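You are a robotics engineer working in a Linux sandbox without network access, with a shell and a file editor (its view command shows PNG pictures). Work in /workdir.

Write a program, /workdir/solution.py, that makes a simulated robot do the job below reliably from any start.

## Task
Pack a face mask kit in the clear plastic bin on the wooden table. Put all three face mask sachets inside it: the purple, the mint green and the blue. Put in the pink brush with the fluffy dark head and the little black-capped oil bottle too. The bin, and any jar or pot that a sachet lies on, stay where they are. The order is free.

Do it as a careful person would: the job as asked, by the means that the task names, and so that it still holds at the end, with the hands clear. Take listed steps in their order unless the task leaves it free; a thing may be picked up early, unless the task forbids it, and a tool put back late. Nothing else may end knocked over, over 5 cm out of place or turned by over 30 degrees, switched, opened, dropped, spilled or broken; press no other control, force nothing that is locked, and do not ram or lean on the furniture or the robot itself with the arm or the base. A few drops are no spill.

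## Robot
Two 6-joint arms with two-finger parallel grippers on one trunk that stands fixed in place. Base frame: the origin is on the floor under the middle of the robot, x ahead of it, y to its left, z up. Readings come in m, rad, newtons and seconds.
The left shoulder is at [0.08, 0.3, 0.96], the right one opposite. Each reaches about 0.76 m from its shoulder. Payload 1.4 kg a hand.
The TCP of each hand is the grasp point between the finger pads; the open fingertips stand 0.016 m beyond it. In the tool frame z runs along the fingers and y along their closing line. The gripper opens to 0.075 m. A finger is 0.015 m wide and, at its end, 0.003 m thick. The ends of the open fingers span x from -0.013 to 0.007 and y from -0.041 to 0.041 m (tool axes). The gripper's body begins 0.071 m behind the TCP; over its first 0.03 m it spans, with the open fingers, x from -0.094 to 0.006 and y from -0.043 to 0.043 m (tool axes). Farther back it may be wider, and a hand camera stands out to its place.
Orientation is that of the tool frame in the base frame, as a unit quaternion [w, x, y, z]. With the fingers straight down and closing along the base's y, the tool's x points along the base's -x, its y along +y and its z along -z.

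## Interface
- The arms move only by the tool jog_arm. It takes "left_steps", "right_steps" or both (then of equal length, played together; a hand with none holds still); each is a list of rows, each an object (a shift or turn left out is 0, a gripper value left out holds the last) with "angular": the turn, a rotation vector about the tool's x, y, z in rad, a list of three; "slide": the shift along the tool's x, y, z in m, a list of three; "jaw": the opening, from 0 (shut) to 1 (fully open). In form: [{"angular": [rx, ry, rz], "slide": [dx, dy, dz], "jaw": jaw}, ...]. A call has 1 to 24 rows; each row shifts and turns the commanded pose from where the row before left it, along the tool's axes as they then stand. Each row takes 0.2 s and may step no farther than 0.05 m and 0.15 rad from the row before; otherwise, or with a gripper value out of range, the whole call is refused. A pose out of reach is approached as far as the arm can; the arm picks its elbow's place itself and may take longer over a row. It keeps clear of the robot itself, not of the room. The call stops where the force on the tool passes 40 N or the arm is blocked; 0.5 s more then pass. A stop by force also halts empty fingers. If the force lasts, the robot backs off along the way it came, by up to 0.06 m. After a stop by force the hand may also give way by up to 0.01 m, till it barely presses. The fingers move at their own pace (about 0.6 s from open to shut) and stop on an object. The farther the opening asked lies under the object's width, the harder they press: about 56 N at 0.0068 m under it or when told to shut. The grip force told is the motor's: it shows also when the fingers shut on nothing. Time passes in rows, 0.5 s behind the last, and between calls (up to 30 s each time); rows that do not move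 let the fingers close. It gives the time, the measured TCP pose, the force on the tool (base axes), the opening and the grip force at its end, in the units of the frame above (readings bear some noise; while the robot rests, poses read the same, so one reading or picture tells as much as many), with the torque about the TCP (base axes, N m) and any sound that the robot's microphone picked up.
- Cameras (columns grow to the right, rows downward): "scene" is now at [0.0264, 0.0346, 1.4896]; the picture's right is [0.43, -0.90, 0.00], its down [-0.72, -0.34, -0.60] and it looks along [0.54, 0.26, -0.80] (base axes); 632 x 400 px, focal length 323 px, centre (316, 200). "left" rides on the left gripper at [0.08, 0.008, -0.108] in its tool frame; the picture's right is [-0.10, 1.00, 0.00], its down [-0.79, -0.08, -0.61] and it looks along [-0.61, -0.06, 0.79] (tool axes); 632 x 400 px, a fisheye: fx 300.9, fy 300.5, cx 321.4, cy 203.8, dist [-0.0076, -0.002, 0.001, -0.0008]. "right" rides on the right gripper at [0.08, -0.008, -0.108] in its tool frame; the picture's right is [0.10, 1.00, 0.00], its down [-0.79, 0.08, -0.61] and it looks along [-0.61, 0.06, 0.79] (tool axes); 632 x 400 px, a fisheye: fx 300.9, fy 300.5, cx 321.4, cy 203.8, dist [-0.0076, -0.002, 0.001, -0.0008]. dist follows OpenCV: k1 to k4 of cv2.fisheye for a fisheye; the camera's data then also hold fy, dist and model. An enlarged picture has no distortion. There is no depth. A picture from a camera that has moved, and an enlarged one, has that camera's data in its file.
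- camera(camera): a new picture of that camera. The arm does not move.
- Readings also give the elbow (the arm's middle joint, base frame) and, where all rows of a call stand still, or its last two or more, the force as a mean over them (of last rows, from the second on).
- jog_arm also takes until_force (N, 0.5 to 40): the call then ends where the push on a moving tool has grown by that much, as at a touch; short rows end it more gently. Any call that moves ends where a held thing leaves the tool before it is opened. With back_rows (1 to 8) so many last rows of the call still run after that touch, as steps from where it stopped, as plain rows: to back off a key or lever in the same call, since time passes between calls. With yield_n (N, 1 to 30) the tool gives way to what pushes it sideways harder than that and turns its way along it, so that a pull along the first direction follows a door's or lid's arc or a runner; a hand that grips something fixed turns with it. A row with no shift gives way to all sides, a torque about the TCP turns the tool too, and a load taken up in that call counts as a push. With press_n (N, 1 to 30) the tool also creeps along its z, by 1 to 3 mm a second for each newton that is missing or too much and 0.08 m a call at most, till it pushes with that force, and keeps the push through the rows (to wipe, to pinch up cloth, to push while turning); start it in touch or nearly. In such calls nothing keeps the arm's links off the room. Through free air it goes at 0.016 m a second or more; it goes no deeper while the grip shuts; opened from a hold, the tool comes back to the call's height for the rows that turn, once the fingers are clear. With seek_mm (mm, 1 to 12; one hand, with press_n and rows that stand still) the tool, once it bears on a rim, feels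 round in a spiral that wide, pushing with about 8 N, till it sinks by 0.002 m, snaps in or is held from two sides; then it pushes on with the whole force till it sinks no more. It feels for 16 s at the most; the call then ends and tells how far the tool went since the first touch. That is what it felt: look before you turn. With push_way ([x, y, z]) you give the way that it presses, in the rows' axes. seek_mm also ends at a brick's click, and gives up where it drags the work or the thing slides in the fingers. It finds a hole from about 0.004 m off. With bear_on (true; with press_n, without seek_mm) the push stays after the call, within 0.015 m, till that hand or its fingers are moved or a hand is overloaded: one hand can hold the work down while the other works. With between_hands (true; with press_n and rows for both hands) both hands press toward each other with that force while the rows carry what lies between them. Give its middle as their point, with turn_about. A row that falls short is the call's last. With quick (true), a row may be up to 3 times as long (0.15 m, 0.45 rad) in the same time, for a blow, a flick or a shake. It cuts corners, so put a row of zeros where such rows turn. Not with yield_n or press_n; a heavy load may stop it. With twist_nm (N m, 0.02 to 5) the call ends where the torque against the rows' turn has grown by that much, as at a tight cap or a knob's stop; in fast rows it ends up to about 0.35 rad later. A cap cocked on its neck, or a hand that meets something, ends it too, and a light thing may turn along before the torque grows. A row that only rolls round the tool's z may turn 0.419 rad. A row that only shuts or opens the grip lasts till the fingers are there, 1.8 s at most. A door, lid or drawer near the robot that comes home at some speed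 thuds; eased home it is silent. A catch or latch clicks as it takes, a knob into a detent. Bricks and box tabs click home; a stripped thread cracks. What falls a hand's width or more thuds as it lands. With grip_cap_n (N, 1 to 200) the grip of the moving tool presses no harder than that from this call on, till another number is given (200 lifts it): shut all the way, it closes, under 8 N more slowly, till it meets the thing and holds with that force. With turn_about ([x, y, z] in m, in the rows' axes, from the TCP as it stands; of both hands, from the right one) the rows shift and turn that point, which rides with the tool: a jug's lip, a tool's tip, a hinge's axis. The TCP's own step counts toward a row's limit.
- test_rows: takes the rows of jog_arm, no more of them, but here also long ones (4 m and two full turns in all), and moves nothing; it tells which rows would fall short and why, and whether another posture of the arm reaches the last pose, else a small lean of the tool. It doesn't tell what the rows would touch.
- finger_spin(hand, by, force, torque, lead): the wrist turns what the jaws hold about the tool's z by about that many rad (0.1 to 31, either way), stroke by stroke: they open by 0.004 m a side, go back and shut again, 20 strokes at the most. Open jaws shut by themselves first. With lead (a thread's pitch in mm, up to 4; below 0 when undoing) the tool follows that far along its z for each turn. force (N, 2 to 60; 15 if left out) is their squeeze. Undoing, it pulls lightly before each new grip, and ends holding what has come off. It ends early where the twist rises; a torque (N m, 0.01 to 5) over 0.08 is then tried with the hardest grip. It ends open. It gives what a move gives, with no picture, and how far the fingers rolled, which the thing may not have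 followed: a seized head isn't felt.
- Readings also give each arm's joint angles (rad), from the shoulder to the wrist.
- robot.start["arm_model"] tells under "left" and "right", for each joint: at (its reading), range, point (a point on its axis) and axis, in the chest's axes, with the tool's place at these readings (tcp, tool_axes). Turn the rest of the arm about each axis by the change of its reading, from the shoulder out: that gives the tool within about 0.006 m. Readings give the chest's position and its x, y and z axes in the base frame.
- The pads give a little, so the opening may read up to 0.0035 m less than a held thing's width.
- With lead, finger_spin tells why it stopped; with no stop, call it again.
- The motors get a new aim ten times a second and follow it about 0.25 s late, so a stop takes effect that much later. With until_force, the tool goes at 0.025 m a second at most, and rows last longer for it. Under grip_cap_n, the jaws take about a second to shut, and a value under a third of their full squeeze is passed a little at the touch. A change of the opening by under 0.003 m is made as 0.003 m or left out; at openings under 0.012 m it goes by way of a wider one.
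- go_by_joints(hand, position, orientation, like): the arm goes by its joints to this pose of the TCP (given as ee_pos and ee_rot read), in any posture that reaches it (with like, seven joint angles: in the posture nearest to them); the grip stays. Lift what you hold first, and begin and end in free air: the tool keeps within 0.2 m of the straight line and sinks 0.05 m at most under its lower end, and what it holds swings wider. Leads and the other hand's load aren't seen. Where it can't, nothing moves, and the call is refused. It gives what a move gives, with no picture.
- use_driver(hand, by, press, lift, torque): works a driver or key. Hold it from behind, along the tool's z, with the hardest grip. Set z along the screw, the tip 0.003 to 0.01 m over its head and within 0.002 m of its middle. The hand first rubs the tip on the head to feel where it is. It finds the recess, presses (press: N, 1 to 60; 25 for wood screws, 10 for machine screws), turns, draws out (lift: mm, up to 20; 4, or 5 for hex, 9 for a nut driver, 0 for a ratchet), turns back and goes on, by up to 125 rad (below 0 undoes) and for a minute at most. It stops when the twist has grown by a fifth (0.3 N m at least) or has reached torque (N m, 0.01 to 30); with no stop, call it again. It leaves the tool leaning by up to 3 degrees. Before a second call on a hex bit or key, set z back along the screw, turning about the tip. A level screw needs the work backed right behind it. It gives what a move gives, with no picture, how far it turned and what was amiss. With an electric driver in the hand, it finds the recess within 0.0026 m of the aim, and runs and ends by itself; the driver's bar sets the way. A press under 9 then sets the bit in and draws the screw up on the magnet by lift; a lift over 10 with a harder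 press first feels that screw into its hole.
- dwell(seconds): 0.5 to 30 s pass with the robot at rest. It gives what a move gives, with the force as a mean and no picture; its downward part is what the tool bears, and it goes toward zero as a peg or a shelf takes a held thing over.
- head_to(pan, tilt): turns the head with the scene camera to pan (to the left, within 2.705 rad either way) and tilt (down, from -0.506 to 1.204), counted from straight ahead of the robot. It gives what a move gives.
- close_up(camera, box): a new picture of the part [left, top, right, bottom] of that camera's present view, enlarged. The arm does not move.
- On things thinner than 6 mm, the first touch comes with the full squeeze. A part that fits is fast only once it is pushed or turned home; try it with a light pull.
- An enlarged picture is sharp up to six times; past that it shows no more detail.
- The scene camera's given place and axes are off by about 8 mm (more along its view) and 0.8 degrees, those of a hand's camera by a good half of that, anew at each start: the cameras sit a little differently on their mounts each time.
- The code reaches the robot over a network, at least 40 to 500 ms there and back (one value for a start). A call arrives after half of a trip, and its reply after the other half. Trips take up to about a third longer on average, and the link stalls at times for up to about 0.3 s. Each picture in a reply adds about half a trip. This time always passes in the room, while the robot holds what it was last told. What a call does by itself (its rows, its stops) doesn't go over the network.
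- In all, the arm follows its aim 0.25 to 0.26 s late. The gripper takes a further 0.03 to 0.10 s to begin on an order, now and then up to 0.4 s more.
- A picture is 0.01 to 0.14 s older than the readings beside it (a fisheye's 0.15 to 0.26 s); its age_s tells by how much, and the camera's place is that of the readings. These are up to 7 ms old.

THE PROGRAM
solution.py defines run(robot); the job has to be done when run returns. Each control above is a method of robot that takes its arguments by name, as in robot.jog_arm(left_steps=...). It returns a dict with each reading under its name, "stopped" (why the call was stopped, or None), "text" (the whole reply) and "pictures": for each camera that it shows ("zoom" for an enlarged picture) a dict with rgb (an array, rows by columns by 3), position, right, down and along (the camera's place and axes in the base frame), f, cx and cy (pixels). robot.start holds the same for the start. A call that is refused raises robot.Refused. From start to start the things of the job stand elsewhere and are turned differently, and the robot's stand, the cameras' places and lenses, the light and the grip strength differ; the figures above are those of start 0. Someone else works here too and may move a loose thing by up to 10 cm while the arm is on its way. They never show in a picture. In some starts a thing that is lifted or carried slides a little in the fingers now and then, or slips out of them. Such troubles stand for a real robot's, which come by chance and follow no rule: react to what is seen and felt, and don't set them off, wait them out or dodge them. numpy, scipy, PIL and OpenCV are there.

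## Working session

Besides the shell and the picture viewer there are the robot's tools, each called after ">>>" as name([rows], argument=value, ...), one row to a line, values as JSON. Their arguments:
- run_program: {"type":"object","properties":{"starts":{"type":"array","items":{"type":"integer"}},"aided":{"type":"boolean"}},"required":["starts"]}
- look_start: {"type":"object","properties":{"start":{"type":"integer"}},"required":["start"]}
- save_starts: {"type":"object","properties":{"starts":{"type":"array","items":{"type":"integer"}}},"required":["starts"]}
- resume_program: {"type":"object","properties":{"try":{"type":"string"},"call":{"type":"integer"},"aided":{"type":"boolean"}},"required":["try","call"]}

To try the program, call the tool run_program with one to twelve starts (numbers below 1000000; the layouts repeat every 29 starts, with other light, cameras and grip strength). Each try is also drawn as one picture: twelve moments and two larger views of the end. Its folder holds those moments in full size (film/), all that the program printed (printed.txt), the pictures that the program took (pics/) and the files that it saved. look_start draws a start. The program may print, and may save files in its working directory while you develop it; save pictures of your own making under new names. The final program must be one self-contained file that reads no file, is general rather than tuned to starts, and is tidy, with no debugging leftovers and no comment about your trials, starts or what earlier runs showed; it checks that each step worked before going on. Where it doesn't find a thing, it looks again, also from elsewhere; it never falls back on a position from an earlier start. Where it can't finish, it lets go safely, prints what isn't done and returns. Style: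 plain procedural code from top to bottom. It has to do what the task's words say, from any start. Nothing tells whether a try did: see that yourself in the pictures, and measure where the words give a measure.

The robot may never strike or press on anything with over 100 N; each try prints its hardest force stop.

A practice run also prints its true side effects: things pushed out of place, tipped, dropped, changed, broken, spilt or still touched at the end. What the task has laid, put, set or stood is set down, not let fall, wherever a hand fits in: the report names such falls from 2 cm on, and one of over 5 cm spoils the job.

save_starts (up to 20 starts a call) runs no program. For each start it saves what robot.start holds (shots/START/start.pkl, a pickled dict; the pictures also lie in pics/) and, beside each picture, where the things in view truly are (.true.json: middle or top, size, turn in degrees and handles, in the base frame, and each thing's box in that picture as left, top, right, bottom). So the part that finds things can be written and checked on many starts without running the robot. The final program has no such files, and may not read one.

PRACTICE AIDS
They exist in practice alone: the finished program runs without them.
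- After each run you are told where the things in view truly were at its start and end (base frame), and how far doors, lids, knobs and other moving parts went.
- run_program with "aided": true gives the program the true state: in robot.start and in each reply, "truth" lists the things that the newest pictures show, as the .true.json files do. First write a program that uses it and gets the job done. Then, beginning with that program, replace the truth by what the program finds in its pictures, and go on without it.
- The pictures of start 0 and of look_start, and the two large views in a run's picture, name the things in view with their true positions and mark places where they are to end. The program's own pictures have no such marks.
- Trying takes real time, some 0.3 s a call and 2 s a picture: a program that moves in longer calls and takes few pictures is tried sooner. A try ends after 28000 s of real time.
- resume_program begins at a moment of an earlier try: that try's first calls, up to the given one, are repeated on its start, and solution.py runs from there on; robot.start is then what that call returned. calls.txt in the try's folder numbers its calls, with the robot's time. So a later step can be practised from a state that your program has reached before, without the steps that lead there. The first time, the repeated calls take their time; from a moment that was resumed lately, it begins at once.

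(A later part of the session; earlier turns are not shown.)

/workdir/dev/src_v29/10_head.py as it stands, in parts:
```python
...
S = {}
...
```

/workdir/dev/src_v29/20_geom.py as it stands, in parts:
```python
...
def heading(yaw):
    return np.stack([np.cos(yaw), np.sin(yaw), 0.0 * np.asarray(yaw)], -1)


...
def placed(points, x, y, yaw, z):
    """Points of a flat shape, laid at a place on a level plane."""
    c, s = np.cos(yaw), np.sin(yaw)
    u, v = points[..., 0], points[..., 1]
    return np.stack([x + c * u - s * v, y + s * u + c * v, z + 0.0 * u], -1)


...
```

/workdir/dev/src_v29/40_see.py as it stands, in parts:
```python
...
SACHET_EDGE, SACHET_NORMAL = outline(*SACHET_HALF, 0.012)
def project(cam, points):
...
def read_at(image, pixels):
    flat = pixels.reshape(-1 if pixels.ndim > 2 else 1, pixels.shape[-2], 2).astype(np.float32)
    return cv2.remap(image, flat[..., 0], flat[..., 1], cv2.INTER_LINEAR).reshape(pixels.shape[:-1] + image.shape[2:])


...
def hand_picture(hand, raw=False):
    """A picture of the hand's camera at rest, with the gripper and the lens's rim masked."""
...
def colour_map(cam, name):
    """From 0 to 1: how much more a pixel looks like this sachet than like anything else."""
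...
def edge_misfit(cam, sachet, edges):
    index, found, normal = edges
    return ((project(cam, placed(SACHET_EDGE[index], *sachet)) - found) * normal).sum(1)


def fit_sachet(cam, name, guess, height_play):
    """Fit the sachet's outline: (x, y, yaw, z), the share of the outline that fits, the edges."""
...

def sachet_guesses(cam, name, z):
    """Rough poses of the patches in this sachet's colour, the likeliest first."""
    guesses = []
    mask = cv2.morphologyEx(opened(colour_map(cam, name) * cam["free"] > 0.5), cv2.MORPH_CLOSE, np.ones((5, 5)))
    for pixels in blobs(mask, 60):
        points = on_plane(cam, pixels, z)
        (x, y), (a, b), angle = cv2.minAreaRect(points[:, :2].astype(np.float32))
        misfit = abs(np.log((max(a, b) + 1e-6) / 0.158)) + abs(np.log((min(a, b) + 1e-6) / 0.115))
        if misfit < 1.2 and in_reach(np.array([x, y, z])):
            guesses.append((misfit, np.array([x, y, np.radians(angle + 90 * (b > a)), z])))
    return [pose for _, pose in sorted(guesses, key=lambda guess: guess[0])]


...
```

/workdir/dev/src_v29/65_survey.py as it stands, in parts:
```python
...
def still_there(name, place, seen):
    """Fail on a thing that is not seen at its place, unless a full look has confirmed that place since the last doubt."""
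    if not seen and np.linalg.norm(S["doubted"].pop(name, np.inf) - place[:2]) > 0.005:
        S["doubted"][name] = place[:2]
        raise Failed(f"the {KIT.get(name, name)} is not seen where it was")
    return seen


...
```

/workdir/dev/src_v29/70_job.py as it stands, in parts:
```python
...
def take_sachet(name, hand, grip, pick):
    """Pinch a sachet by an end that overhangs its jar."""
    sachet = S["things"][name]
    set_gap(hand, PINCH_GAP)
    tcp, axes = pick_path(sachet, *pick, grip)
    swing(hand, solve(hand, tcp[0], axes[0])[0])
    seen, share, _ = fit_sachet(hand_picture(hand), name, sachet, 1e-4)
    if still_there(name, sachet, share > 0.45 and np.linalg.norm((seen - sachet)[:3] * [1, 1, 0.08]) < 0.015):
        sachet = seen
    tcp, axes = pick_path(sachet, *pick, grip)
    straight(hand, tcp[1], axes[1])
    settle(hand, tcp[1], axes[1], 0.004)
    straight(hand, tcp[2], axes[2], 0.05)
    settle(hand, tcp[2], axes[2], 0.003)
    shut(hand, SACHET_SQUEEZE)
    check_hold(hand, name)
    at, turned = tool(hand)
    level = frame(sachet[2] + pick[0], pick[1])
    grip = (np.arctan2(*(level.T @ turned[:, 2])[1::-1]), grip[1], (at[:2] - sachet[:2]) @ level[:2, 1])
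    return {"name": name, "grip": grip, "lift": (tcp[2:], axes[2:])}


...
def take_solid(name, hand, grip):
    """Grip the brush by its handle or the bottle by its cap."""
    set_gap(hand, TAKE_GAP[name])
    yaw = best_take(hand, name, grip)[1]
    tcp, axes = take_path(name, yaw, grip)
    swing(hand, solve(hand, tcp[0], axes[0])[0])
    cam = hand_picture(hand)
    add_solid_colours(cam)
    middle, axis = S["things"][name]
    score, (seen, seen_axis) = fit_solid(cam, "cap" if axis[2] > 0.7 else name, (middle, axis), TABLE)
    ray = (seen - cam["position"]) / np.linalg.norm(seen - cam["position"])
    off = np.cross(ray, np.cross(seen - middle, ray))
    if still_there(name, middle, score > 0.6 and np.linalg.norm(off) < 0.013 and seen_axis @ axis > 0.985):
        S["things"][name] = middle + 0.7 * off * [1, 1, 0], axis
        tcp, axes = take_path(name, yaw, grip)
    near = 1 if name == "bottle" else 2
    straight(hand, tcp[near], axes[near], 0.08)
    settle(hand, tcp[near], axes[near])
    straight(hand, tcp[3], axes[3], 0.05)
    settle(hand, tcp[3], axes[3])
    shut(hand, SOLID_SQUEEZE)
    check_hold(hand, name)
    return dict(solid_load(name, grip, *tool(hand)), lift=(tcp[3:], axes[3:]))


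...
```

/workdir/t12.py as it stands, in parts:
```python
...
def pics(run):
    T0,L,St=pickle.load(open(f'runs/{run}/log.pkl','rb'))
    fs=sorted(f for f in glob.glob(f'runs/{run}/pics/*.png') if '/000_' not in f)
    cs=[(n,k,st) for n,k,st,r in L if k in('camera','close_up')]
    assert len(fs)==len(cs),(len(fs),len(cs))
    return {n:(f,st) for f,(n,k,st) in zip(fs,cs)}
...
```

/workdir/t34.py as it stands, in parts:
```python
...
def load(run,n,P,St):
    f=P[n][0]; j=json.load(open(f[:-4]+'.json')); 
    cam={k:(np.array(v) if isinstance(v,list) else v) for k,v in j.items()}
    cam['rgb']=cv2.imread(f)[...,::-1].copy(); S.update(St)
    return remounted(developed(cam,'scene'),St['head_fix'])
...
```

```bash
cd /workdir && cat build.sh exp.sh dev/e31.py dev/wrap.py t45.py t34.py; ls; ls runs 2>/dev/null | tail -5; diff dev/src_v29/45_solids_see.py src/45_solids_see.py
```

```text
#!/bin/bash
cd /workdir; cat src/*.py > solution.py
[ "$1" = final ] || cat dev/wrap.py >> solution.py
python3 -m py_compile solution.py && wc -l solution.py
#!/bin/bash
# usage: exp.sh run_for_state experiment.py
cd /workdir; cat src/*.py > solution.py
python3 - "$1" >> solution.py <<'P'
import pickle,sys,numpy as np
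St=pickle.load(open(f'runs/{sys.argv[1]}/log.pkl','rb'))[2]
np.set_printoptions(precision=8,floatmode='maxprec')
print('\nfrom numpy import array, float32\n_ST=',repr({k:St[k] for k in('arm_fix','head_fix','cast')}))
print('''
def restore(robot,things):
    S.clear()
    S.update(robot=robot, reading=robot.start, things=things, packed=set(), taken={}, doubted={}, views={h: [] for h in SIDE}, middle=np.array([0.51,0.18,TABLE]), head=None, **_ST)
    S["reading"]=robot.dwell(seconds=0.5)
def report(hand,label=''):
    p,A=tool(hand)
    note(label,'tcp',p,'z',A[:,2],'x',A[:,0],'gap',gap_of(hand))
    for t in S["reading"].get('truth',[]):
        if ('sachet' in t['name'] or 'bin' in t['name']) and np.linalg.norm(np.array(t['centre'])-p)<0.14:
            note('     ',t['name'][-6:],t['centre'],t.get('corners',(t.get('yaw'),t.get('tilt'))),t.get('top_z'))
''')
P
cat "$2" dev/wrap.py >> solution.py; python3 -m py_compile solution.py

def run(robot):
    restore(robot, {"bin": np.array([0.528,0.196,1.414]), "bottle": (np.array([0.476,0.125,0.848]),UP)})
    S["packed"]={"blue","mint","purple","bottle"}; S["middle"][1]=0.236
    pack_kit()


# ---- development only: log calls and truth
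import pickle as _pickle, time as _time, traceback as _tb
_LOG=[]
VARIANTS=[]
_out=open('log.txt','w')
def note(*a):
    _out.write(' '.join((np.array2string(v,precision=4,suppress_small=True,max_line_width=400) if isinstance(v,np.ndarray) else f'{v:.4g}' if isinstance(v,float) else str(v)) for v in a)+'\n'); _out.flush()
class _Spy:
    def __init__(s,r): s._r=r; s.start=r.start; s.Refused=r.Refused; s.n=0; s.last={}
    def __getattr__(s,k):
        f=getattr(s._r,k)
        def g(**kw):
            r=f(**kw); s.n+=1
            st=[fr.name for fr in _tb.extract_stack()[:-1]]; st=st[st.index('run')+1:] if 'run' in st else st
            _LOG.append((s.n,k,'>'.join(st[-5:]),{a:b for a,b in r.items() if a not in('pictures','text')}))
            ex=[l for l in r['text'].split('\n') if not l.startswith(('left_','right_','clock','chest','head','left joints','right joints','taken')) and 'times; it has' not in l]
            if ex or r['stopped']: note(f'#{s.n}',k,'>'.join(st[-4:]),r.get('clock'),r['stopped'],ex)
            return r
        return g
def _trace(name,show=lambda a,r:r):
    f=globals().get(name)
    if f is None: return
    def g(*a,**k):
        r=f(*a,**k); note(f'#{S["robot"].n}',name,[v for v in a if isinstance(v,str)],np.array2string(np.array(r),precision=4,suppress_small=True) if isinstance(r,(float,np.ndarray)) else _fmt(show(a,r))); return r
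    globals()[name]=g
def _fmt(v):
    if isinstance(v,np.ndarray) and v.ndim>1: v=v.ravel()
    if isinstance(v,(tuple,list)): return '('+', '.join(map(_fmt,v))+')'
    if isinstance(v,dict): return '{'+', '.join(f'{k}:{_fmt(x)}' for k,x in v.items() if k not in('points',))+'}'
    if isinstance(v,np.ndarray): return np.array2string(v,precision=4,suppress_small=True,max_line_width=400) if v.size<20 else '[..]'
    return f'{v:.4g}' if isinstance(v,float) else str(v)
_trace('fit_arm',lambda a,r:(r,))
_trace('fit_sachet',lambda a,r:r[:2])
for _n in ('search_bin','see_on_table','see_in_bin','best_lay_','plan_sachet','plan_solid','floor_change','still_there','survey','make_way','overhang','held_pose','see_loose_sachet'): _trace(_n)
_trace('take_solid'); _trace('take_sachet')
def _finit(s,*a):
    Exception.__init__(s,*a); note(f'#{S["robot"].n} FAILED',*a,'in','>'.join([f.name for f in _tb.extract_stack()[:-1]][-4:]))
Failed.__init__=_finit
_run=run
def run(robot):
    spy=_Spy(robot); t=_time.process_time()
    if VARIANTS:
        v=VARIANTS[int(abs(robot.start["pictures"]["scene"]["position"][2])*1e4)%len(VARIANTS)]; old=dict(KIT); KIT.clear(); KIT.update({k:old[k] for k in v}); print('order',v)
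    try: _run(spy)
    except Exception: note(_tb.format_exc()); raise
    finally:
        note('cpu',_time.process_time()-t,'fix',_fmt(S.get('arm_fix')),_fmt(S.get('head_fix')))
        _pickle.dump((robot.start.get('truth'),_LOG,{k:v for k,v in S.items() if k in('arm_fix','head_fix','things','cast','packed')}),open('log.pkl','wb'))

import os
from t34 import *
from multiprocessing import Pool
np.set_printoptions(precision=3,suppress=True,linewidth=200)
def allsee(cam,name):
    add_solid_colours(cam); out=[]
    for middles, axes in solid_guesses(cam, name):
        score = likeness(cam, name, middles, axes); best = score.argmax()
        if score[best] > 0.25 and in_reach(middles[best]) and on_wood(cam, middles[best]):
            out.append(fit_solid(cam, name, (middles[best], axes[best]), TABLE))
    return sorted(out,key=lambda o:-o[0])
def one(run):
    T0,L,St=pickle.load(open(f'runs/{run}/log.pkl','rb')); P=pics(run); log=open(f'runs/{run}/log.txt').read()
    take=int(re.search(r"#(\d+) take_solid \['bottle",log)[1])
    m=[m for m in re.finditer(r"#(\d+) see_on_table \['bottle'\] \([\d.]+, \(\[([^\]]*)\]",log) if int(m[1])<take][-1]; ref=np.array(m[2].split(),float)
    res=[]
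    for n in sorted(P):
        if P[n][1].endswith(('survey>zoom','place_solid>zoom')):
            cam=load(run,n,P,St); o=allsee(cam,'bottle')
            good=[x for x in o if n<take and np.linalg.norm(x[1][0]-ref)<0.012]; bad=[x for x in o if not any(x is g for g in good) and not (n>take and in_bin(x[1][0],0.06))]
            res.append((run,n,n<take,good[0][0] if good else 0,(good[0][1][0]-ref)[:2]*1e3 if good else np.zeros(2),bad[0] if bad else (0,None)))
    return res
if __name__=='__main__':
    runs=[os.path.basename(r) for r in sorted(glob.glob('runs/02[579]_start*'))]
    R=[x for r in Pool(2).map(one,runs) for x in r]
    print('good',np.sort([x[3] for x in R if x[2]])[:25]); print('err',np.mean([x[4] for x in R if x[3]],0),np.std([x[4] for x in R if x[3]],0))
    print('least lead',np.sort([x[3]-x[5][0] for x in R if x[3]])[:8])
    for x in sorted([x for x in R if '9314' not in x[0]],key=lambda x:-x[5][0])[:10]: print(x[:4],round(x[5][0],2),*x[5][1])
    for x in R:
        if '9314' in x[0] and not x[2] and x[5][0] and x[1]<225: print(x[1],round(x[5][0],2),*x[5][1])
import glob,sys,pickle,json,re
for f in sorted(glob.glob('src/*.py')): exec(open(f).read())
from t12 import pics
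def load(run,n,P,St):
    f=P[n][0]; j=json.load(open(f[:-4]+'.json')); 
    cam={k:(np.array(v) if isinstance(v,list) else v) for k,v in j.items()}
    cam['rgb']=cv2.imread(f)[...,::-1].copy(); S.update(St)
    return remounted(developed(cam,'scene'),St['head_fix'])
def cases(runs):
    for run in runs:
        T0,L,St=pickle.load(open(f'runs/{run}/log.pkl','rb')); P=pics(run)
        bins={int(m[1]):np.array(m[2].split(),float) for m in re.finditer(r"#(\d+) search_bin \[\] \(\[([^\]]*)\]",open(f'runs/{run}/log.txt').read())}
        prev=None
        for n in sorted(P):
            if 'measure_bin' in P[n][1] and 'zoom' in P[n][0] and n in bins:
                yield run,n,load(run,n,P,St),prev,bins[n]; prev=bins[n]
if __name__=='__main__':
    ims=[]
    for run,n,cam,prev,got in cases(['025_start8990','025_start8997','025_start9009','025_start9017','024_start8700','025_start9013']):
        if prev is not None and np.linalg.norm((prev-got)[:2])>0.005 and len(ims)<9:
            maps=ridge_maps(cam); np.set_printoptions(precision=2,suppress=True)
            print(run,n,bin_sides(cam,maps,prev),bin_sides(cam,maps,got))
            im=cv2.resize(cam['rgb'][...,::-1],None,fx=1,fy=1); im=np.clip(im*min(2.0,190/np.percentile(im,95)),0,255).astype(np.uint8).copy()
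            for pose,col in((prev,(0,255,0)),(got,(0,0,255))):
                for shape,z in((BIN_RIM,BIN_TOP-0.001),(BIN_FOOT,TABLE+0.0015)):
                    for p in project(cam,placed(outline(*shape,0.01)[0],*pose,z)): cv2.circle(im,tuple(np.round(p).astype(int)),1,col,-1)
            im=cv2.resize(im,(632,400))[:,116:516].copy(); cv2.putText(im,f'{run[-4:]} #{n}',(4,16),0,0.55,(0,255,255),2); ims.append(cv2.resize(im,(520,520)))
    while len(ims)%3: ims.append(ims[0]*0)
    cv2.imwrite('m.png',np.vstack([np.hstack(ims[i:i+3]) for i in range(0,len(ims),3)]))
__pycache__
bins.pkl
binsR.pkl
build.sh
bv.py
cal.pkl
chk.pkl
dev
ends.py
exp.sh
fin.py
m.png
m0.png
m1.png
m2.png
mk20.sh
mk21.sh
mont.py
o.txt
o1.txt
o2.txt
o3.txt
o4.txt
pics
pv.py
runs
shots
solution.py
src
start0
summ.py
t.py
t10.py
t11.py
t12.py
t13.py
t14.py
t15.py
t16.py
t17.py
t18.py
t19.py
t2.py
t20.py
t21.py
t22.py
t23.py
t24.py
t25.py
t26.py
t27.py
t28.py
t29.py
t3.py
t30.py
t31.py
t32.py
t33.py
t34.py
t35.py
t36.py
t37.py
t38.py
t39.py
t4.py
t40.py
t41.py
t42.py
t43.py
t44.py
t45.py
t5.py
t6.py
t7.py
t8.py
t8b.py
t9.py
tr.py
tr2.py
tr3.py
029_start9319
029_start9320
029_start9326
029_start9327
029_start9329
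9c9,11
< HANDLE, TUFT, LABEL = np.linspace(-0.072, 0.0, 10), np.linspace(0.054, 0.076, 4), np.linspace(-0.032, -0.004, 5)
---
> HANDLE, TUFT, BODY = np.linspace(-0.072, 0.0, 10), np.linspace(0.054, 0.076, 4), np.linspace(-0.038, 0.004, 6)
> CAP_MARKS = (np.vstack([marks([0.027], 0.009, -90, 90, 7), marks([0.039], 0.009, 0, 330, 12)]),
>              np.vstack([marks([0.021], 0.0155, -90, 90, 7), marks([0.044], 0.0155, 90, 270, 7)]))
16,19c18,21
<     "bottle": [("black", 0.65, np.vstack([marks([0.027], 0.009, -90, 90, 7), marks([0.039], 0.009, 0, 330, 12)]),
<                 np.vstack([marks([0.021], 0.0155, -90, 90, 7), marks([0.044], 0.0155, 90, 270, 7)])),
<                ("label", 0.35, marks(LABEL, 0.016, -50, 50, 5), marks(LABEL, 0.021, -90, 90, 2))]}
< TEMPLATES["cap"] = [("black", 1.0, *TEMPLATES["bottle"][0][2:])]
---
>     "bottle": [("black", 0.5, *CAP_MARKS),
>                ("glass", 0.3, marks(BODY, 0.013, -90, 90, 5), marks(BODY, 0.0205, -90, 90, 2)),
>                ("glass", 0.2, marks([-0.038], 0.012, -70, 70, 7), marks([-0.046], 0.02, -70, 70, 7))],
>     "cap": [("black", 1.0, *CAP_MARKS)]}
24,28c26,29
<     small = cv2.resize(np.clip(cam["light"], 0, 255).astype(np.uint8), None, fx=0.25, fy=0.25,
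<                        interpolation=cv2.INTER_AREA)
<     around = cv2.medianBlur(cv2.dilate(small, np.ones((5, 5), np.uint8)), 31)
<     light = cam["light"] / (cv2.resize(around, cam["light"].shape[::-1]).astype(np.float32) + 1)
<     red, blue = cam["tint"][..., 0], cam["tint"][..., 1]
---
>     def around(image):
>         small = cv2.resize(np.clip(image, 0, 255).astype(np.uint8), None, fx=0.25, fy=0.25, interpolation=cv2.INTER_AREA)
>         typical = cv2.medianBlur(cv2.dilate(small, np.ones((5, 5), np.uint8)), 31)
>         return cv2.resize(typical, image.shape[::-1]).astype(np.float32)
32a34,36
>     light = cam["light"] / (around(cam["light"]) + 1)
>     red, blue = cam["tint"][..., 0], cam["tint"][..., 1]
> 
37c41
<     cam["label"] = ramp(blue, -0.2, -0.08) * np.maximum(ramp(light, 0.45, 0.7), ramp(blue, 0.15, 0.3))
---
>     cam["glass"] = ramp(blue + np.maximum(around(-500 * blue) / 500, 0.2), 0.04, 0.09)
44c48,51
<     frames = np.stack([axes, side, np.cross(axes, side)], 1)
---
>     front = np.cross(axes, side)
>     if name != "brush":
>         front *= np.sign(((cam["position"] - middles) * axes).sum(1))[:, None]
>     frames = np.stack([axes, side, front], 1)
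```

```bash
cd /workdir && cat runs/029_start9314/printed.txt; grep -v "fit_sachet\|search_bin" runs/029_start9314/log.txt | cut -c1-260 | sed -n 1,60p; ls runs/029_start9314 | head -20
```

```text
oil bottle: stopped in row 8 (left hand): the held thing left the tool; the commanded pose is now the measured one
oil bottle: no way to take it was found
oil bottle: no way to take it was found
oil bottle: no way to take it was found
oil bottle: no way to take it was found
oil bottle: no way to take it was found
Not in the bin: oil bottle
#23 see_on_table ['bottle'] (0.9374, ([ 0.4162 -0.0072  0.8415], [0. 0. 1.]))
#23 see_on_table ['brush'] (0.9704, ([0.4368 0.3042 0.81  ], [-1.      0.0054  0.065 ]))
#23 survey [] ()
#48 fit_arm ['left'] 0.584
#74 fit_arm ['right'] 0.4512
#77 see_on_table ['bottle'] (0.9349, ([ 0.4162 -0.0071  0.8415], [0. 0. 1.]))
#77 see_on_table ['brush'] (0.9724, ([0.4367 0.3041 0.81  ], [-1.      0.0062  0.065 ]))
#77 survey [] ()
#77 plan_sachet ['blue'] (0.7943, left, (0, 1, 0.015), (0, 0.3316))
#81 still_there ['blue'] True
#85 take_sachet ['blue', 'left'] {name:blue, grip:(0.003341, 1, 0.01564), lift:([0.4654 0.4349 0.8555 0.4714 0.4349 0.9055 0.4834 0.4349 0.9995], [..])}
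#90 still_there ['bin'] True
#99 floor_change [] 1.
#99 see_on_table ['bottle'] (0.9418, ([ 0.4163 -0.0072  0.8415], [0. 0. 1.]))
#99 see_on_table ['brush'] (0.9708, ([0.4367 0.3042 0.81  ], [-1.      0.0073  0.065 ]))
#99 survey [] ()
#99 plan_sachet ['mint'] (0.5099, left, (0.2618, -1, 0), (0, 0.2269))
#99 plan_sachet ['purple'] (0.5585, left, (0, -1, 0), (0, 0.2269))
#99 plan_sachet ['mint'] (0.1516, left, (0, 1, 0), (0, 0.3316))
#99 plan_sachet ['purple'] (0.05853, left, (0, 1, 0), (0, 0.2269))
#99 plan_sachet ['mint'] (5.964, left, (0.2618, -1, -0.015), (0, 0.2269))
#99 plan_sachet ['purple'] (6.339, left, (0, -1, 0), (0, 0.2269))
#99 plan_sachet ['mint'] (5.632, left, (0, 1, 0), (0, 0.3316))
#99 plan_sachet ['purple'] (5.539, left, (0, 1, 0), (0, 0.2269))
#99 plan_solid ['bottle'] (1.893, left, (0.5236, 1, 0.033))
#103 still_there ['bottle'] True
#110 take_solid ['bottle', 'left'] {name:bottle, grip:(0.5236, 1, 0.033), standing:True, offset:[0.0147 0.     0.0273], gap:0.031, lift:([ 0.4137 -0.0096  0.873   0.4137 -0.0096  0.998 ], [-0.866  0.     0.5    0.     1.     0.    -0.5    0.    -0.866 -0.866  
#111 jog_arm deliver>straight>follow>jog 249.3 stopped in row 8 (left hand): the held thing left the tool; the commanded pose is now the measured one ['stopped in row 8 (left hand): the held thing left the tool; the commanded pose is now the measured one']
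#111 FAILED stopped in row 8 (left hand): the held thing left the tool; the commanded pose is now the measured one in deliver>straight>follow>jog
#114 see_on_table ['bottle'] (0.6699, ([0.2986 0.6318 0.816 ], [-0.2531 -0.9674  0.    ]))
#115 see_on_table ['bottle'] (0.3664, ([0.2858 0.4946 0.816 ], [-0.0133 -0.9999  0.    ]))
#115 see_in_bin ['bottle'] (0.2123, ([0.5573 0.0779 0.8481], [0. 0. 1.]))
#115 see_on_table ['brush'] (0.9743, ([0.4365 0.3044 0.81  ], [-1.      0.0091  0.065 ]))
#118 see_on_table ['bottle'] (0.7518, ([0.7277 0.361  0.816 ], [-0.9404 -0.34    0.    ]))
#119 see_on_table ['bottle'] (0.6281, ([0.7134 0.3249 0.816 ], [-0.5258  0.8506  0.    ]))
#119 see_in_bin ['bottle'] (0.2123, ([0.5573 0.0779 0.8481], [0. 0. 1.]))
#122 see_on_table ['bottle'] (0.5574, ([0.708  0.3838 0.816 ], [-0.5321 -0.8467  0.    ]))
#123 see_on_table ['bottle'] (0.6062, ([0.7078 0.3217 0.816 ], [-0.4278  0.9039  0.    ]))
#123 see_in_bin ['bottle'] (0.2123, ([0.5573 0.0779 0.8481], [0. 0. 1.]))
#126 see_on_table ['bottle'] (0.6253, ([ 0.5367 -0.062   0.816 ], [-0.9701  0.2427  0.    ]))
#127 see_on_table ['bottle'] (0.6695, ([ 0.5375 -0.0606  0.816 ], [-0.9814  0.1921  0.    ]))
#127 see_in_bin ['bottle'] (0.2123, ([0.5573 0.0779 0.8481], [0. 0. 1.]))
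#130 see_on_table ['bottle'] (0.591, ([0.7253 0.3597 0.816 ], [-0.963  -0.2695  0.    ]))
#131 see_on_table ['bottle'] (0.5632, ([0.7091 0.3221 0.816 ], [-0.4757  0.8796  0.    ]))
#131 see_in_bin ['bottle'] (0.2123, ([0.5573 0.0779 0.8481], [0. 0. 1.]))
#131 survey [] (bottle)
#131 plan_sachet ['mint'] (0.6316, left, (0, 1, 0), (0, 0.3316))
#135 still_there ['mint'] True
#139 take_sachet ['mint', 'left'] {name:mint, grip:(0.0006719, 1, -7.605e-05), lift:([0.6444 0.3682 0.8993 0.6504 0.3682 0.9493 0.6624 0.3682 1.0433], [..])}
#146 still_there ['bin'] True
#156 see_on_table ['bottle'] (0.672, ([0.2983 0.632  0.816 ], [-0.244  -0.9698  0.    ]))
#157 see_on_table ['bottle'] (0.3763, ([0.2854 0.4944 0.816 ], [-0.0075 -1.      0.    ]))
#157 see_in_bin ['bottle'] (0.1763, ([0.4891 0.2226 0.8481], [0. 0. 1.]))
#157 floor_change [] 1.
#157 see_on_table ['brush'] (0.9603, ([0.4364 0.3043 0.81  ], [-1.      0.0097  0.065 ]))
#160 see_on_table ['bottle'] (0.7482, ([ 0.4625 -0.0508  0.8415], [0. 0. 1.]))
#161 see_on_table ['bottle'] (0.715, ([ 0.4629 -0.0511  0.8415], [0. 0. 1.]))
#161 see_in_bin ['bottle'] (0.1756, ([0.4858 0.2208 0.8517], [0. 0. 1.]))
#164 see_on_table ['bottle'] (0.3072, ([0.5052 0.4129 0.816 ], [ 0.9992 -0.04    0.    ]))
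#164 see_in_bin ['bottle'] (0.1756, ([0.4858 0.2208 0.8517], [0. 0. 1.]))
calls.txt
film
film.png
log.pkl
log.txt
pics
printed.txt
solution.py
```

```bash
cd /workdir && for r in 029_start9318 029_start9320; do echo == $r; cat runs/$r/printed.txt; grep -B3 -A6 "FAILED" runs/$r/log.txt | cut -c1-220; done
```

```text
== 029_start9318
blue sachet: the blue sachet is not seen where it was
mint green sachet: the mint green sachet is not seen where it was
The kit is packed.
#77 survey [] ()
#77 plan_sachet ['blue'] (0.7984, left, (0, 1, 0.015), (0, 0.3316))
#81 fit_sachet ['blue'] ([ 0.5256  0.4664 -0.017   0.856 ], 0.4457)
#81 FAILED the blue sachet is not seen where it was in g>take_sachet>g>still_there
#84 search_bin [] ([0.5932 0.2142 2.7145], [ 0.7175  0.994   0.9902  0.9889  0.9832  0.9978  0.9763  0.9891 -0.2592  0.5725  0.9152  0.9621])
#84 fit_sachet ['blue'] ([0.5263 0.4672 0.003  0.856 ], 1)
#84 see_on_table ['bottle'] (0.9519, ([0.4161 0.038  0.8415], [0. 0. 1.]))
#84 fit_sachet ['mint'] ([0.7062 0.4179 0.0048 0.898 ], 1)
#84 fit_sachet ['purple'] ([0.6072 0.0086 0.0031 0.856 ], 0.9891)
#84 see_on_table ['brush'] (0.9961, ([0.4296 0.4651 0.81  ], [0.0024 1.     0.065 ]))
--
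#137 survey [] ()
#137 plan_sachet ['mint'] (0.1936, left, (0, 1, 0.015), (0, 0.2269))
#141 fit_sachet ['mint'] ([ 0.7033  0.4175 -0.0209  0.898 ], 0.4239)
#141 FAILED the mint green sachet is not seen where it was in g>take_sachet>g>still_there
#144 search_bin [] ([0.5931 0.2139 2.7144], [ 0.1191  0.9953  0.99    0.9962  0.9172  0.9957  0.9843  0.9973 -0.3323  0.2562  0.968   0.6921])
#144 see_on_table ['bottle'] (0.6294, ([0.6135 0.3014 0.816 ], [-0.9364  0.3509  0.    ]))
#145 see_on_table ['bottle'] (0.6453, ([0.6157 0.3263 0.816 ], [-0.9362 -0.3514  0.    ]))
#145 fit_sachet ['mint'] ([0.7062 0.4178 0.0049 0.898 ], 1)
#145 fit_sachet ['purple'] ([0.6072 0.0085 0.0011 0.856 ], 1)
#145 see_on_table ['brush'] (0.9974, ([0.4288 0.4647 0.81  ], [-0.0159  0.9999  0.065 ]))
== 029_start9320
purple sachet: the purple sachet is not seen where it was
brush: no way to take it was found
The kit is packed.
#159 survey [] ()
#159 plan_sachet ['purple'] (0.3499, left, (0.2618, -1, 0), (0, 0.2269))
#164 fit_sachet ['purple'] ([ 0.6568 -0.0179 -0.0001  0.856 ], 0.4457)
#164 FAILED the purple sachet is not seen where it was in g>take_sachet>g>still_there
#167 search_bin [] ([0.4702 0.2119 1.4924], [0.9512 0.6116 0.9828 0.9874 0.9969 0.9158 0.9949 0.9907 0.407  0.2802 0.7518 0.5631])
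#167 see_on_table ['bottle'] (0.7577, ([0.4403 0.3025 0.8415], [0. 0. 1.]))
#168 see_on_table ['bottle'] (0.7975, ([0.4393 0.3029 0.8415], [0. 0. 1.]))
#168 fit_sachet ['purple'] ([ 0.661  -0.0177  0.0008  0.856 ], 1)
#168 see_on_table ['brush'] (0.9972, ([0.4806 0.4608 0.81  ], [ 0.3553 -0.9348  0.065 ]))
#168 survey [] ()
--
#191 see_on_table ['brush'] (0.9956, ([0.4806 0.4606 0.81  ], [ 0.358  -0.9337  0.065 ]))
#191 survey [] ()
#191 plan_solid ['brush'] (inf, None, None)
#191 FAILED no way to take it was found in run>run>pack_kit>pack_solid
#193 search_bin [] ([0.4703 0.2118 1.4993], [ 0.9144  0.6266  0.9948  0.9907  0.998   0.9412  0.9937  0.9957  0.2833  0.1473  0.7645 -0.2333])
#193 see_on_table ['bottle'] (0.7623, ([0.4407 0.3011 0.8415], [0. 0. 1.]))
#194 see_on_table ['bottle'] (0.7487, ([0.4404 0.3004 0.8415], [0. 0. 1.]))
#194 see_on_table ['brush'] (0.9981, ([0.4807 0.4603 0.81  ], [ 0.3526 -0.9358  0.065 ]))
#194 survey [] ()
#194 plan_solid ['brush'] (6.379, left, (-0.2618, 1, -0.04))
```

```bash
cd /workdir && cat t12.py | head -30; cat t43.py; grep -h "fit_sachet" runs/02[79]_*/log.txt | head -0; python3 - <<'P'
import glob,re
for f in sorted(glob.glob('runs/02[79]_start*/log.txt')):
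    L=open(f).read().split('\n'); out=[]
    for i,l in enumerate(L):
        if ('still_there' in l or 'not seen' in l) and 'fit_sachet' in L[i-1] and 'bin' not in l:
            out.append(float(re.search(r', ([\d.]+)\)$',L[i-1])[1]))
    print(f[5:18],out)
P
```

```text
import pickle,sys,glob,json,numpy as np,cv2
# montage of hand pictures by call stack
def pics(run):
    T0,L,St=pickle.load(open(f'runs/{run}/log.pkl','rb'))
    fs=sorted(f for f in glob.glob(f'runs/{run}/pics/*.png') if '/000_' not in f)
    cs=[(n,k,st) for n,k,st,r in L if k in('camera','close_up')]
    assert len(fs)==len(cs),(len(fs),len(cs))
    return {n:(f,st) for f,(n,k,st) in zip(fs,cs)}
if __name__=='__main__':
    print(' '.join(pics(a.split(':')[0])[int(a.split(':')[1])][0] for a in sys.argv[1:]))
import os
from t34 import *
np.set_printoptions(precision=3,suppress=True,linewidth=200)
ims=[]
for r in sorted(glob.glob('runs/02[57]_start*')):
    run=os.path.basename(r); T0,L,St=pickle.load(open(f'{r}/log.pkl','rb')); P=pics(run); log=open(f'{r}/log.txt').read()
    R={l[0]:l[3] for l in L}
    for n in sorted(P):
        if 'take_solid' not in P[n][1]: continue
        plans=[m for m in re.finditer(r"#(\d+) plan_solid \['(\w+)'\] \([\d.]+, (\w+)",log) if int(m[1])<n]; name,hand=plans[-1][2],plans[-1][3]
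        s=[m for m in re.finditer(r"#(\d+) see_on_table \['%s'\] \([\d.]+, \(\[([^\]]*)\], \[([^\]]*)\]"%name,log) if int(m[1])<n][-1]
        middle,axis=np.array(s[2].split(),float),np.array(s[3].split(),float)
        f=P[n][0]; j=json.load(open(f[:-4]+'.json')); pic={k:(np.array(v) if isinstance(v,list) else v) for k,v in j.items()}; pic['rgb']=cv2.imread(f)[...,::-1].copy()
        class Rb:
            def dwell(s,**k): return R[n-1]
            def camera(s,camera): return {'pictures':{camera:pic}}
        S.update(St); S['robot']=Rb(); cam=hand_picture(hand); add_solid_colours(cam)
        score,(seen,sa)=fit_solid(cam,"cap" if name=="bottle" else name,(middle,axis),TABLE)
        ray=(seen-cam["position"])/np.linalg.norm(seen-cam["position"]); off=np.cross(ray,np.cross(seen-middle,ray))
        bad=not(score>0.6 and np.linalg.norm(off)<0.013 and sa@axis>0.985)
        if bad or score<0.85 or np.linalg.norm(off)>0.004:
            print(run,n,name,hand,round(score,2),off*1e3,round(sa@axis,3),'BAD' if bad else '')
        if bad:
            im=np.clip(pic['rgb'][...,::-1]*1.3,0,255).astype(np.uint8).copy(); im[cam['free']==0]//=2
            for t in np.linspace(-1,1,9):
                for m,a,c in((middle,axis,(0,255,0)),(seen,sa,(0,0,255))): cv2.circle(im,tuple(np.round(project(cam,m+t*a*(0.04 if name=='bottle' else 0.085))).astype(int)),2,c,-1)
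            cv2.putText(im,f'{run[9:]} #{n}',(4,16),0,0.55,(0,255,255),2); ims.append(im)
while len(ims)%2: ims.append(ims[0]*0)
cv2.imwrite('m.png',np.vstack([np.hstack(ims[i:i+2]) for i in range(0,len(ims),2)]))
027_start9280 [0.7174, 0.7935, 0.7609]
027_start9281 [0.6196, 0.5, 0.5761]
027_start9287 [0.8478, 0.7717, 0.7065]
027_start9292 [0.587, 0.587, 0.8261]
027_start9293 [0.6522, 0.663, 0.5435]
027_start9294 [0.5, 0.8261, 0.6304]
027_start9295 [0.9022, 0.75, 0.7935]
027_start9296 [0.7174, 0.7065, 0.8043]
027_start9299 [0.75, 0.9565, 0.913]
027_start9306 [0.5761, 0.7935, 0.8696]
027_start9307 [0.6739, 0.7717, 0.7935]
027_start9308 [0.9891, 0.8043, 0.6522]
029_start9311 [0.7283, 0.7826, 0.7826]
029_start9312 [0.6739, 1.0, 0.7174]
029_start9313 [0.5, 0.837, 0.8804]
029_start9314 [0.7174, 0.8478, 0.75]
029_start9315 [0.7717, 0.7391, 0.9783]
029_start9317 [0.7391, 0.7826, 0.7283]
029_start9318 [0.4457, 0.4239, 0.4239, 0.4239, 0.7391]
029_start9319 [0.7935, 0.9565, 0.8478]
029_start9320 [0.8804, 0.5978, 0.4457, 0.6087]
029_start9326 [0.7391, 0.9783, 0.837]
029_start9327 [0.7609, 0.8913, 0.6739]
029_start9329 [0.7391, 0.7826, 0.7609]
```

```bash
cd /workdir && cat > t46.py <<'P'
import os
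from t34 import *
np.set_printoptions(precision=2,suppress=True,linewidth=200)
ims=[]
for r in sorted(glob.glob('runs/02[579]_start*')):
    run=os.path.basename(r); T0,L,St=pickle.load(open(f'{r}/log.pkl','rb')); P=pics(run); log=open(f'{r}/log.txt').read()
    R={l[0]:l[3] for l in L}
    for n in sorted(P):
        if 'take_sachet' not in P[n][1]: continue
        m=[m for m in re.finditer(r"#(\d+) plan_sachet \['(\w+)'\] \([\d.]+, (\w+), \([^)]*\), \(([\d.]+)",log) if int(m[1])<n][-1]; name,hand,end=m[2],m[3],float(m[4])
        s=[m for m in re.finditer(r"#(\d+) fit_sachet \['%s'\] \(\[([^\]]*)\]"%name,log) if int(m[1])<n][-1]
        pose=np.array(s[2].split(),float)
        f=P[n][0]; j=json.load(open(f[:-4]+'.json')); pic={k:(np.array(v) if isinstance(v,list) else v) for k,v in j.items()}; pic['rgb']=cv2.imread(f)[...,::-1].copy()
        class Rb:
            def dwell(s,**k): return R[n-1]
            def camera(s,camera): return {'pictures':{camera:pic}}
        S.update(St); S['robot']=Rb(); cam=hand_picture(hand)
        seen,share,edges=fit_sachet(cam,name,pose,1e-4)
        mis=np.abs(edge_misfit(cam,seen,edges)); 
        def sides(idx): return np.array([(SACHET_NORMAL[idx]==s).all(1).sum()/(SACHET_NORMAL==s).all(1).sum() for s in ((-np.cos(end).round(),0),(np.cos(end).round(),0),(0,1),(0,-1))])
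        inside=colour_map(cam,name)
        def cover(p):
            o=[]
            for d in (-0.012,0.012):
                px=project(cam,placed(SACHET_EDGE+d*SACHET_NORMAL,*p)); fr=read_at(cam['free'],px)>0
                o.append(read_at(inside,px)[fr].mean())
            return o[0]-o[1]
        mv=[cover(seen+np.r_[d*heading(seen[2]+a)[:2],0,0]) for d in(0.02,0.03) for a in np.arange(4)*np.pi/2]
        if share<0.6 or cover(seen)<0.9: print(run[4:],n,name,round(share,2),sides(edges[0][mis<1.5]),(seen-pose)[:3]*[1e3,1e3,57],'cover',round(cover(seen),2),'moved',round(max(mv[:4]),2),round(max(mv[4:]),2))
        if share<0.51 and len(ims)<6:
            im=np.clip(pic['rgb'][...,::-1]*1.2,0,255).astype(np.uint8).copy(); im[cam['free']==0]//=2
            for p in project(cam,placed(SACHET_EDGE,*seen)): cv2.circle(im,tuple(np.round(p).astype(int)),1,(0,0,255),-1)
            cv2.putText(im,f'{run[9:]} #{n}',(4,16),0,0.55,(0,255,255),2); ims.append(im)
while len(ims)%2: ims.append(ims[0]*0)
cv2.imwrite('m.png',np.vstack([np.hstack(ims[i:i+2]) for i in range(0,len(ims),2)]))
P
OMP_NUM_THREADS=1 python3 t46.py
```

```text
start8991 67 blue 0.54 [0.95 0.05 1.   0.15] [-1.58 -2.07 -0.65] cover 0.96 moved 0.66 0.49
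start8991 121 mint 0.5 [1. 0. 1. 0.] [-2.3  -5.34 -0.72] cover 0.94 moved 0.63 0.5
start8991 146 purple 0.58 [1.   0.   1.   0.26] [-1.21 -0.78 -0.56] cover 1.0 moved 0.64 0.57
start8994 108 blue 0.55 [1.   0.26 1.   0.  ] [-0.15 -4.62 -0.22] cover 1.0 moved 0.52 0.47
start8994 132 mint 0.57 [1.   0.26 1.   0.04] [-0.9  -0.54 -0.4 ] cover 0.97 moved 0.5 0.48
start9002 71 blue 0.48 [0.95 0.   0.96 0.  ] [ -4.49 -20.95  -0.04] cover 0.81 moved 0.54 0.55
start9002 79 blue 0.48 [0.95 0.   0.96 0.  ] [ -4.52 -19.71  -0.12] cover 0.84 moved 0.61 0.57
start9002 132 mint 0.5 [1. 0. 0. 1.] [-1.94 -9.79 -0.16] cover 0.92 moved 0.64 0.45
start9003 101 blue 0.55 [1.   0.26 1.   0.  ] [-1.03 -5.12 -0.4 ] cover 1.0 moved 0.54 0.49
start9003 148 purple 0.54 [1.   0.21 1.   0.  ] [-1.68 -4.05 -0.01] cover 1.0 moved 0.56 0.49
start9004 130 mint 0.55 [1.   0.26 1.   0.  ] [ 2.13 -4.13  0.33] cover 0.95 moved 0.56 0.47
start9009 129 blue 0.65 [1.   0.74 1.   0.  ] [-0.97 -1.32  0.01] cover 0.89 moved 0.58 0.44
start9009 157 mint 0.5 [1. 0. 1. 0.] [-2.7  -5.82  0.26] cover 0.83 moved 0.54 0.41
start9013 69 blue 0.49 [0.95 0.   1.   0.  ] [-0.87 -3.76 -0.72] cover 0.83 moved 0.67 0.55
start9013 117 mint 0.83 [1.   0.89 1.   0.48] [ 1.23 -2.5  -0.19] cover 0.84 moved 0.54 0.47
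start9013 138 purple 0.71 [0.95 0.79 1.   0.19] [ 1.57 -2.57  0.12] cover 0.8 moved 0.56 0.39
start9015 127 mint 0.95 [1.   1.   0.81 1.  ] [-0.93 -2.53 -0.2 ] cover 0.86 moved 0.55 0.49
start9015 149 purple 0.55 [1.   0.05 1.   0.15] [-0.61  2.48  0.85] cover 1.0 moved 0.59 0.47
start9281 134 mint 0.51 [0.95 0.   0.11 0.96] [-2.45 -0.09 -0.55] cover 0.98 moved 0.57 0.58
start9281 157 purple 0.58 [1.   0.   0.26 1.  ] [-2.75 -0.07 -0.08] cover 1.0 moved 0.64 0.57
start9292 84 blue 0.59 [1.  0.  1.  0.3] [-0.17  2.27 -0.16] cover 0.79 moved 0.68 0.61
start9292 140 mint 0.59 [1.  0.  0.3 1. ] [-0.82 -0.32 -0.65] cover 0.98 moved 0.59 0.55
start9293 80 blue 0.65 [1.   0.37 0.26 1.  ] [ 1.14 -0.67  0.22] cover 0.88 moved 0.68 0.53
start9293 162 purple 0.54 [1.   0.21 1.   0.  ] [-1.13 -3.18 -0.51] cover 0.98 moved 0.56 0.49
start9294 79 blue 0.5 [1. 0. 0. 1.] [ 0.31 -7.37  0.18] cover 0.8 moved 0.64 0.59
start9296 81 blue 0.72 [1.   0.47 0.41 1.  ] [ 1.01 -3.16 -0.21] cover 0.78 moved 0.62 0.53
start9299 142 mint 0.96 [1.   0.79 1.   1.  ] [-1.32 -1.46 -0.23] cover 0.85 moved 0.55 0.5
start9306 81 blue 0.59 [0.84 0.   0.44 0.96] [ 1.96 -3.05 -1.49] cover 0.76 moved 0.72 0.6
start9308 155 purple 0.65 [1.   0.74 0.33 0.67] [ 0.45 -1.03  1.62] cover 0.68 moved 0.51 0.56
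start9311 82 blue 0.73 [0.95 0.21 0.78 0.89] [-0.79 -0.2  -0.58] cover 0.75 moved 0.65 0.61
start9312 136 mint 1.0 [1. 1. 1. 1.] [ 1.58 -2.52 -0.63] cover 0.89 moved 0.57 0.49
start9312 157 purple 0.72 [1.   0.21 1.   0.59] [ 1.01 -3.06 -0.34] cover 0.75 moved 0.63 0.46
start9313 83 blue 0.5 [1. 0. 1. 0.] [ 0.8   2.13 -0.61] cover 0.8 moved 0.67 0.6
start9317 80 blue 0.74 [0.95 0.84 0.96 0.3 ] [ 1.63 -1.08 -0.19] cover 0.85 moved 0.62 0.49
start9318 81 blue 0.45 [0.74 0.   0.96 0.04] [-0.66 -0.91 -1.15] cover 0.92 moved 0.65 0.43
start9318 88 blue 0.42 [0.68 0.   0.96 0.  ] [-0.57 -0.76 -1.36] cover 0.91 moved 0.65 0.45
start9318 141 mint 0.42 [0.74 0.   0.93 0.  ] [-2.96 -0.29 -1.44] cover 0.67 moved 0.72 0.49
start9318 149 mint 0.42 [0.74 0.   0.93 0.  ] [-2.42 -0.2  -1.51] cover 0.68 moved 0.71 0.42
start9320 140 mint 0.6 [1.   0.21 1.   0.19] [-0.03 -1.08 -0.21] cover 0.86 moved 0.64 0.49
start9320 164 purple 0.45 [1.   0.   0.63 0.19] [-4.23 -0.25  0.  ] cover 0.56 moved 0.51 0.51
start9320 173 purple 0.61 [1.   0.   0.96 0.41] [-3.42 -0.08 -0.58] cover 0.71 moved 0.64 0.54
```

View /workdir/m.png

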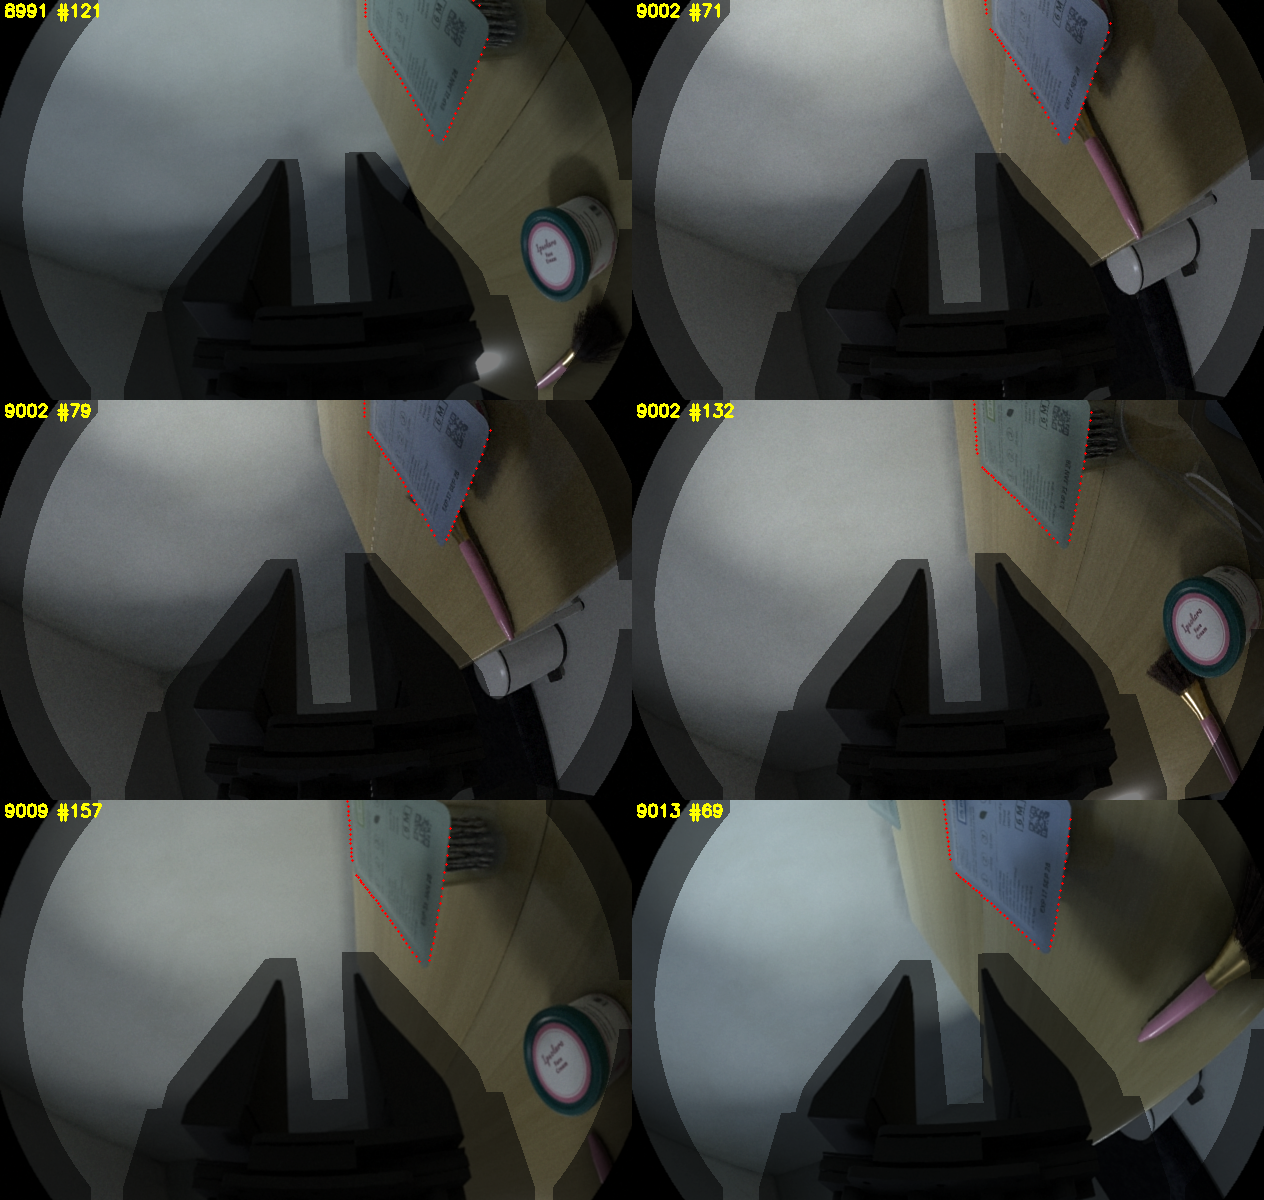

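```bash
cd /workdir && python3 - <<'P'
import re
def sub(f,a,b):
    s=open(f).read(); assert s.count(a)==1,(f,a,s.count(a)); open(f,'w').write(s.replace(a,b))
sub('src/70_job.py','''    seen, share, _ = fit_sachet(hand_picture(hand), name, sachet, 1e-4)
    if still_there(name, sachet, share > 0.45 and np.linalg.norm((seen - sachet)[:3] * [1, 1, 0.08]) < 0.015):
''','''    cam = hand_picture(hand)
    seen, _, edges = fit_sachet(cam, name, sachet, 1e-4)
    near = np.linalg.norm((seen - sachet)[:3] * [1, 1, 0.08]) < 0.015
    if still_there(name, sachet, near and shows_corner(cam, seen, edges)):
''')
sub('src/40_see.py','''def sachet_guesses(cam, name, z):''','''def shows_corner(cam, sachet, edges):
    """Whether half of an end and half of a long side of the sachet show where this pose has them."""
    fitting = edges[0][np.abs(edge_misfit(cam, sachet, edges)) < 1.5]
    return (np.abs(SACHET_NORMAL[fitting]).sum(0) > np.abs(SACHET_NORMAL).sum(0) / 4).all()


def sachet_guesses(cam, name, z):''')
P
cat t42.py | head -30; cat dev/layouts.py | head -20
```

```text
import os
from t34 import *
np.set_printoptions(precision=2,suppress=True,linewidth=200)
D=pickle.load(open('bins.pkl','rb')); R=pickle.load(open('binsR.pkl','rb'))
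for r in sorted(glob.glob('runs/02[457]_start*')):
    run=os.path.basename(r); T0,L,St=pickle.load(open(f'{r}/log.pkl','rb')); P=pics(run)
    log=open(f'{r}/log.txt').read()
    ns=[n for n in sorted(P) if 'measure_bin' in P[n][1] and 'zoom' in P[n][0]]
    n1=int(re.search(r"#(\d+) see_in_bin \['bottle'\]",log)[1])
    after=max(n for n in ns if n<=n1); take=int(re.search(r"#(\d+) take_solid \['bottle",log)[1]); before=max(n for n in ns if n<take)
    bins={int(m[1]):np.array(m[2].split(),float) for m in re.finditer(r"#(\d+) search_bin \[\] \(\[([^\]]*)\]",log)}
    out=[]
    for n in (after,before,ns[-1]):
        cam=load(run,n,P,St); add_solid_colours(cam); S['things']={'bin':bins[n]}; S['packed']={'blue'} if run[:3]=='027' else set()
        f=[fit_solid(cam,'cap',pose_in_bin('bottle',np.r_[c,0],True),stack_top()) for c in CORNERS]
        out+=sorted(s for s,_ in f)[::-1][:1 if n==before else 2]
        if n==after: out+=list(np.abs(local(max(f,key=lambda x:x[0])[1][0],*bins[n]))*1e3)
    print(run,np.array(out))
import json,numpy as np
def layout(s):
    T={}
    for c in ['scene','left','right']:
        for t in json.load(open(f'/workdir/shots/{s}/pics/000_{c}.true.json'))['things']: T[(t['name'],tuple(t['centre']))]=t
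    return from_truth(list(T.values()))
def from_truth(T):
    th={}
    P=min([t['centre'] for t in T if 'sachet' in t['name']],key=lambda c:c[1])
    for n,o in(('purple',(0,0,0.856)),('blue',(-0.08,0.46,0.856)),('mint',(0.1,0.41,0.898))):
        th[n]=np.array([P[0]+o[0],P[1]+o[1],0,o[2]]); th[n+' support']=np.array([P[0]+o[0],P[1]+o[1],o[2]-0.003])
    for t in T:
        c=t['centre']; a=np.radians(t.get('yaw',0))
        if 'bin' in t['name']: th['bin']=np.array([c[0],c[1],a+np.pi/2])
        if 'brush' in t['name']: th['brush']=(np.array([c[0],c[1],0.81]),np.array([np.cos(a),np.sin(a),0.07]))
        if 'bottle' in t['name']: th['bottle']=(np.array([c[0],c[1],0.8415]),np.array([0,0,1.]))
    return th
```

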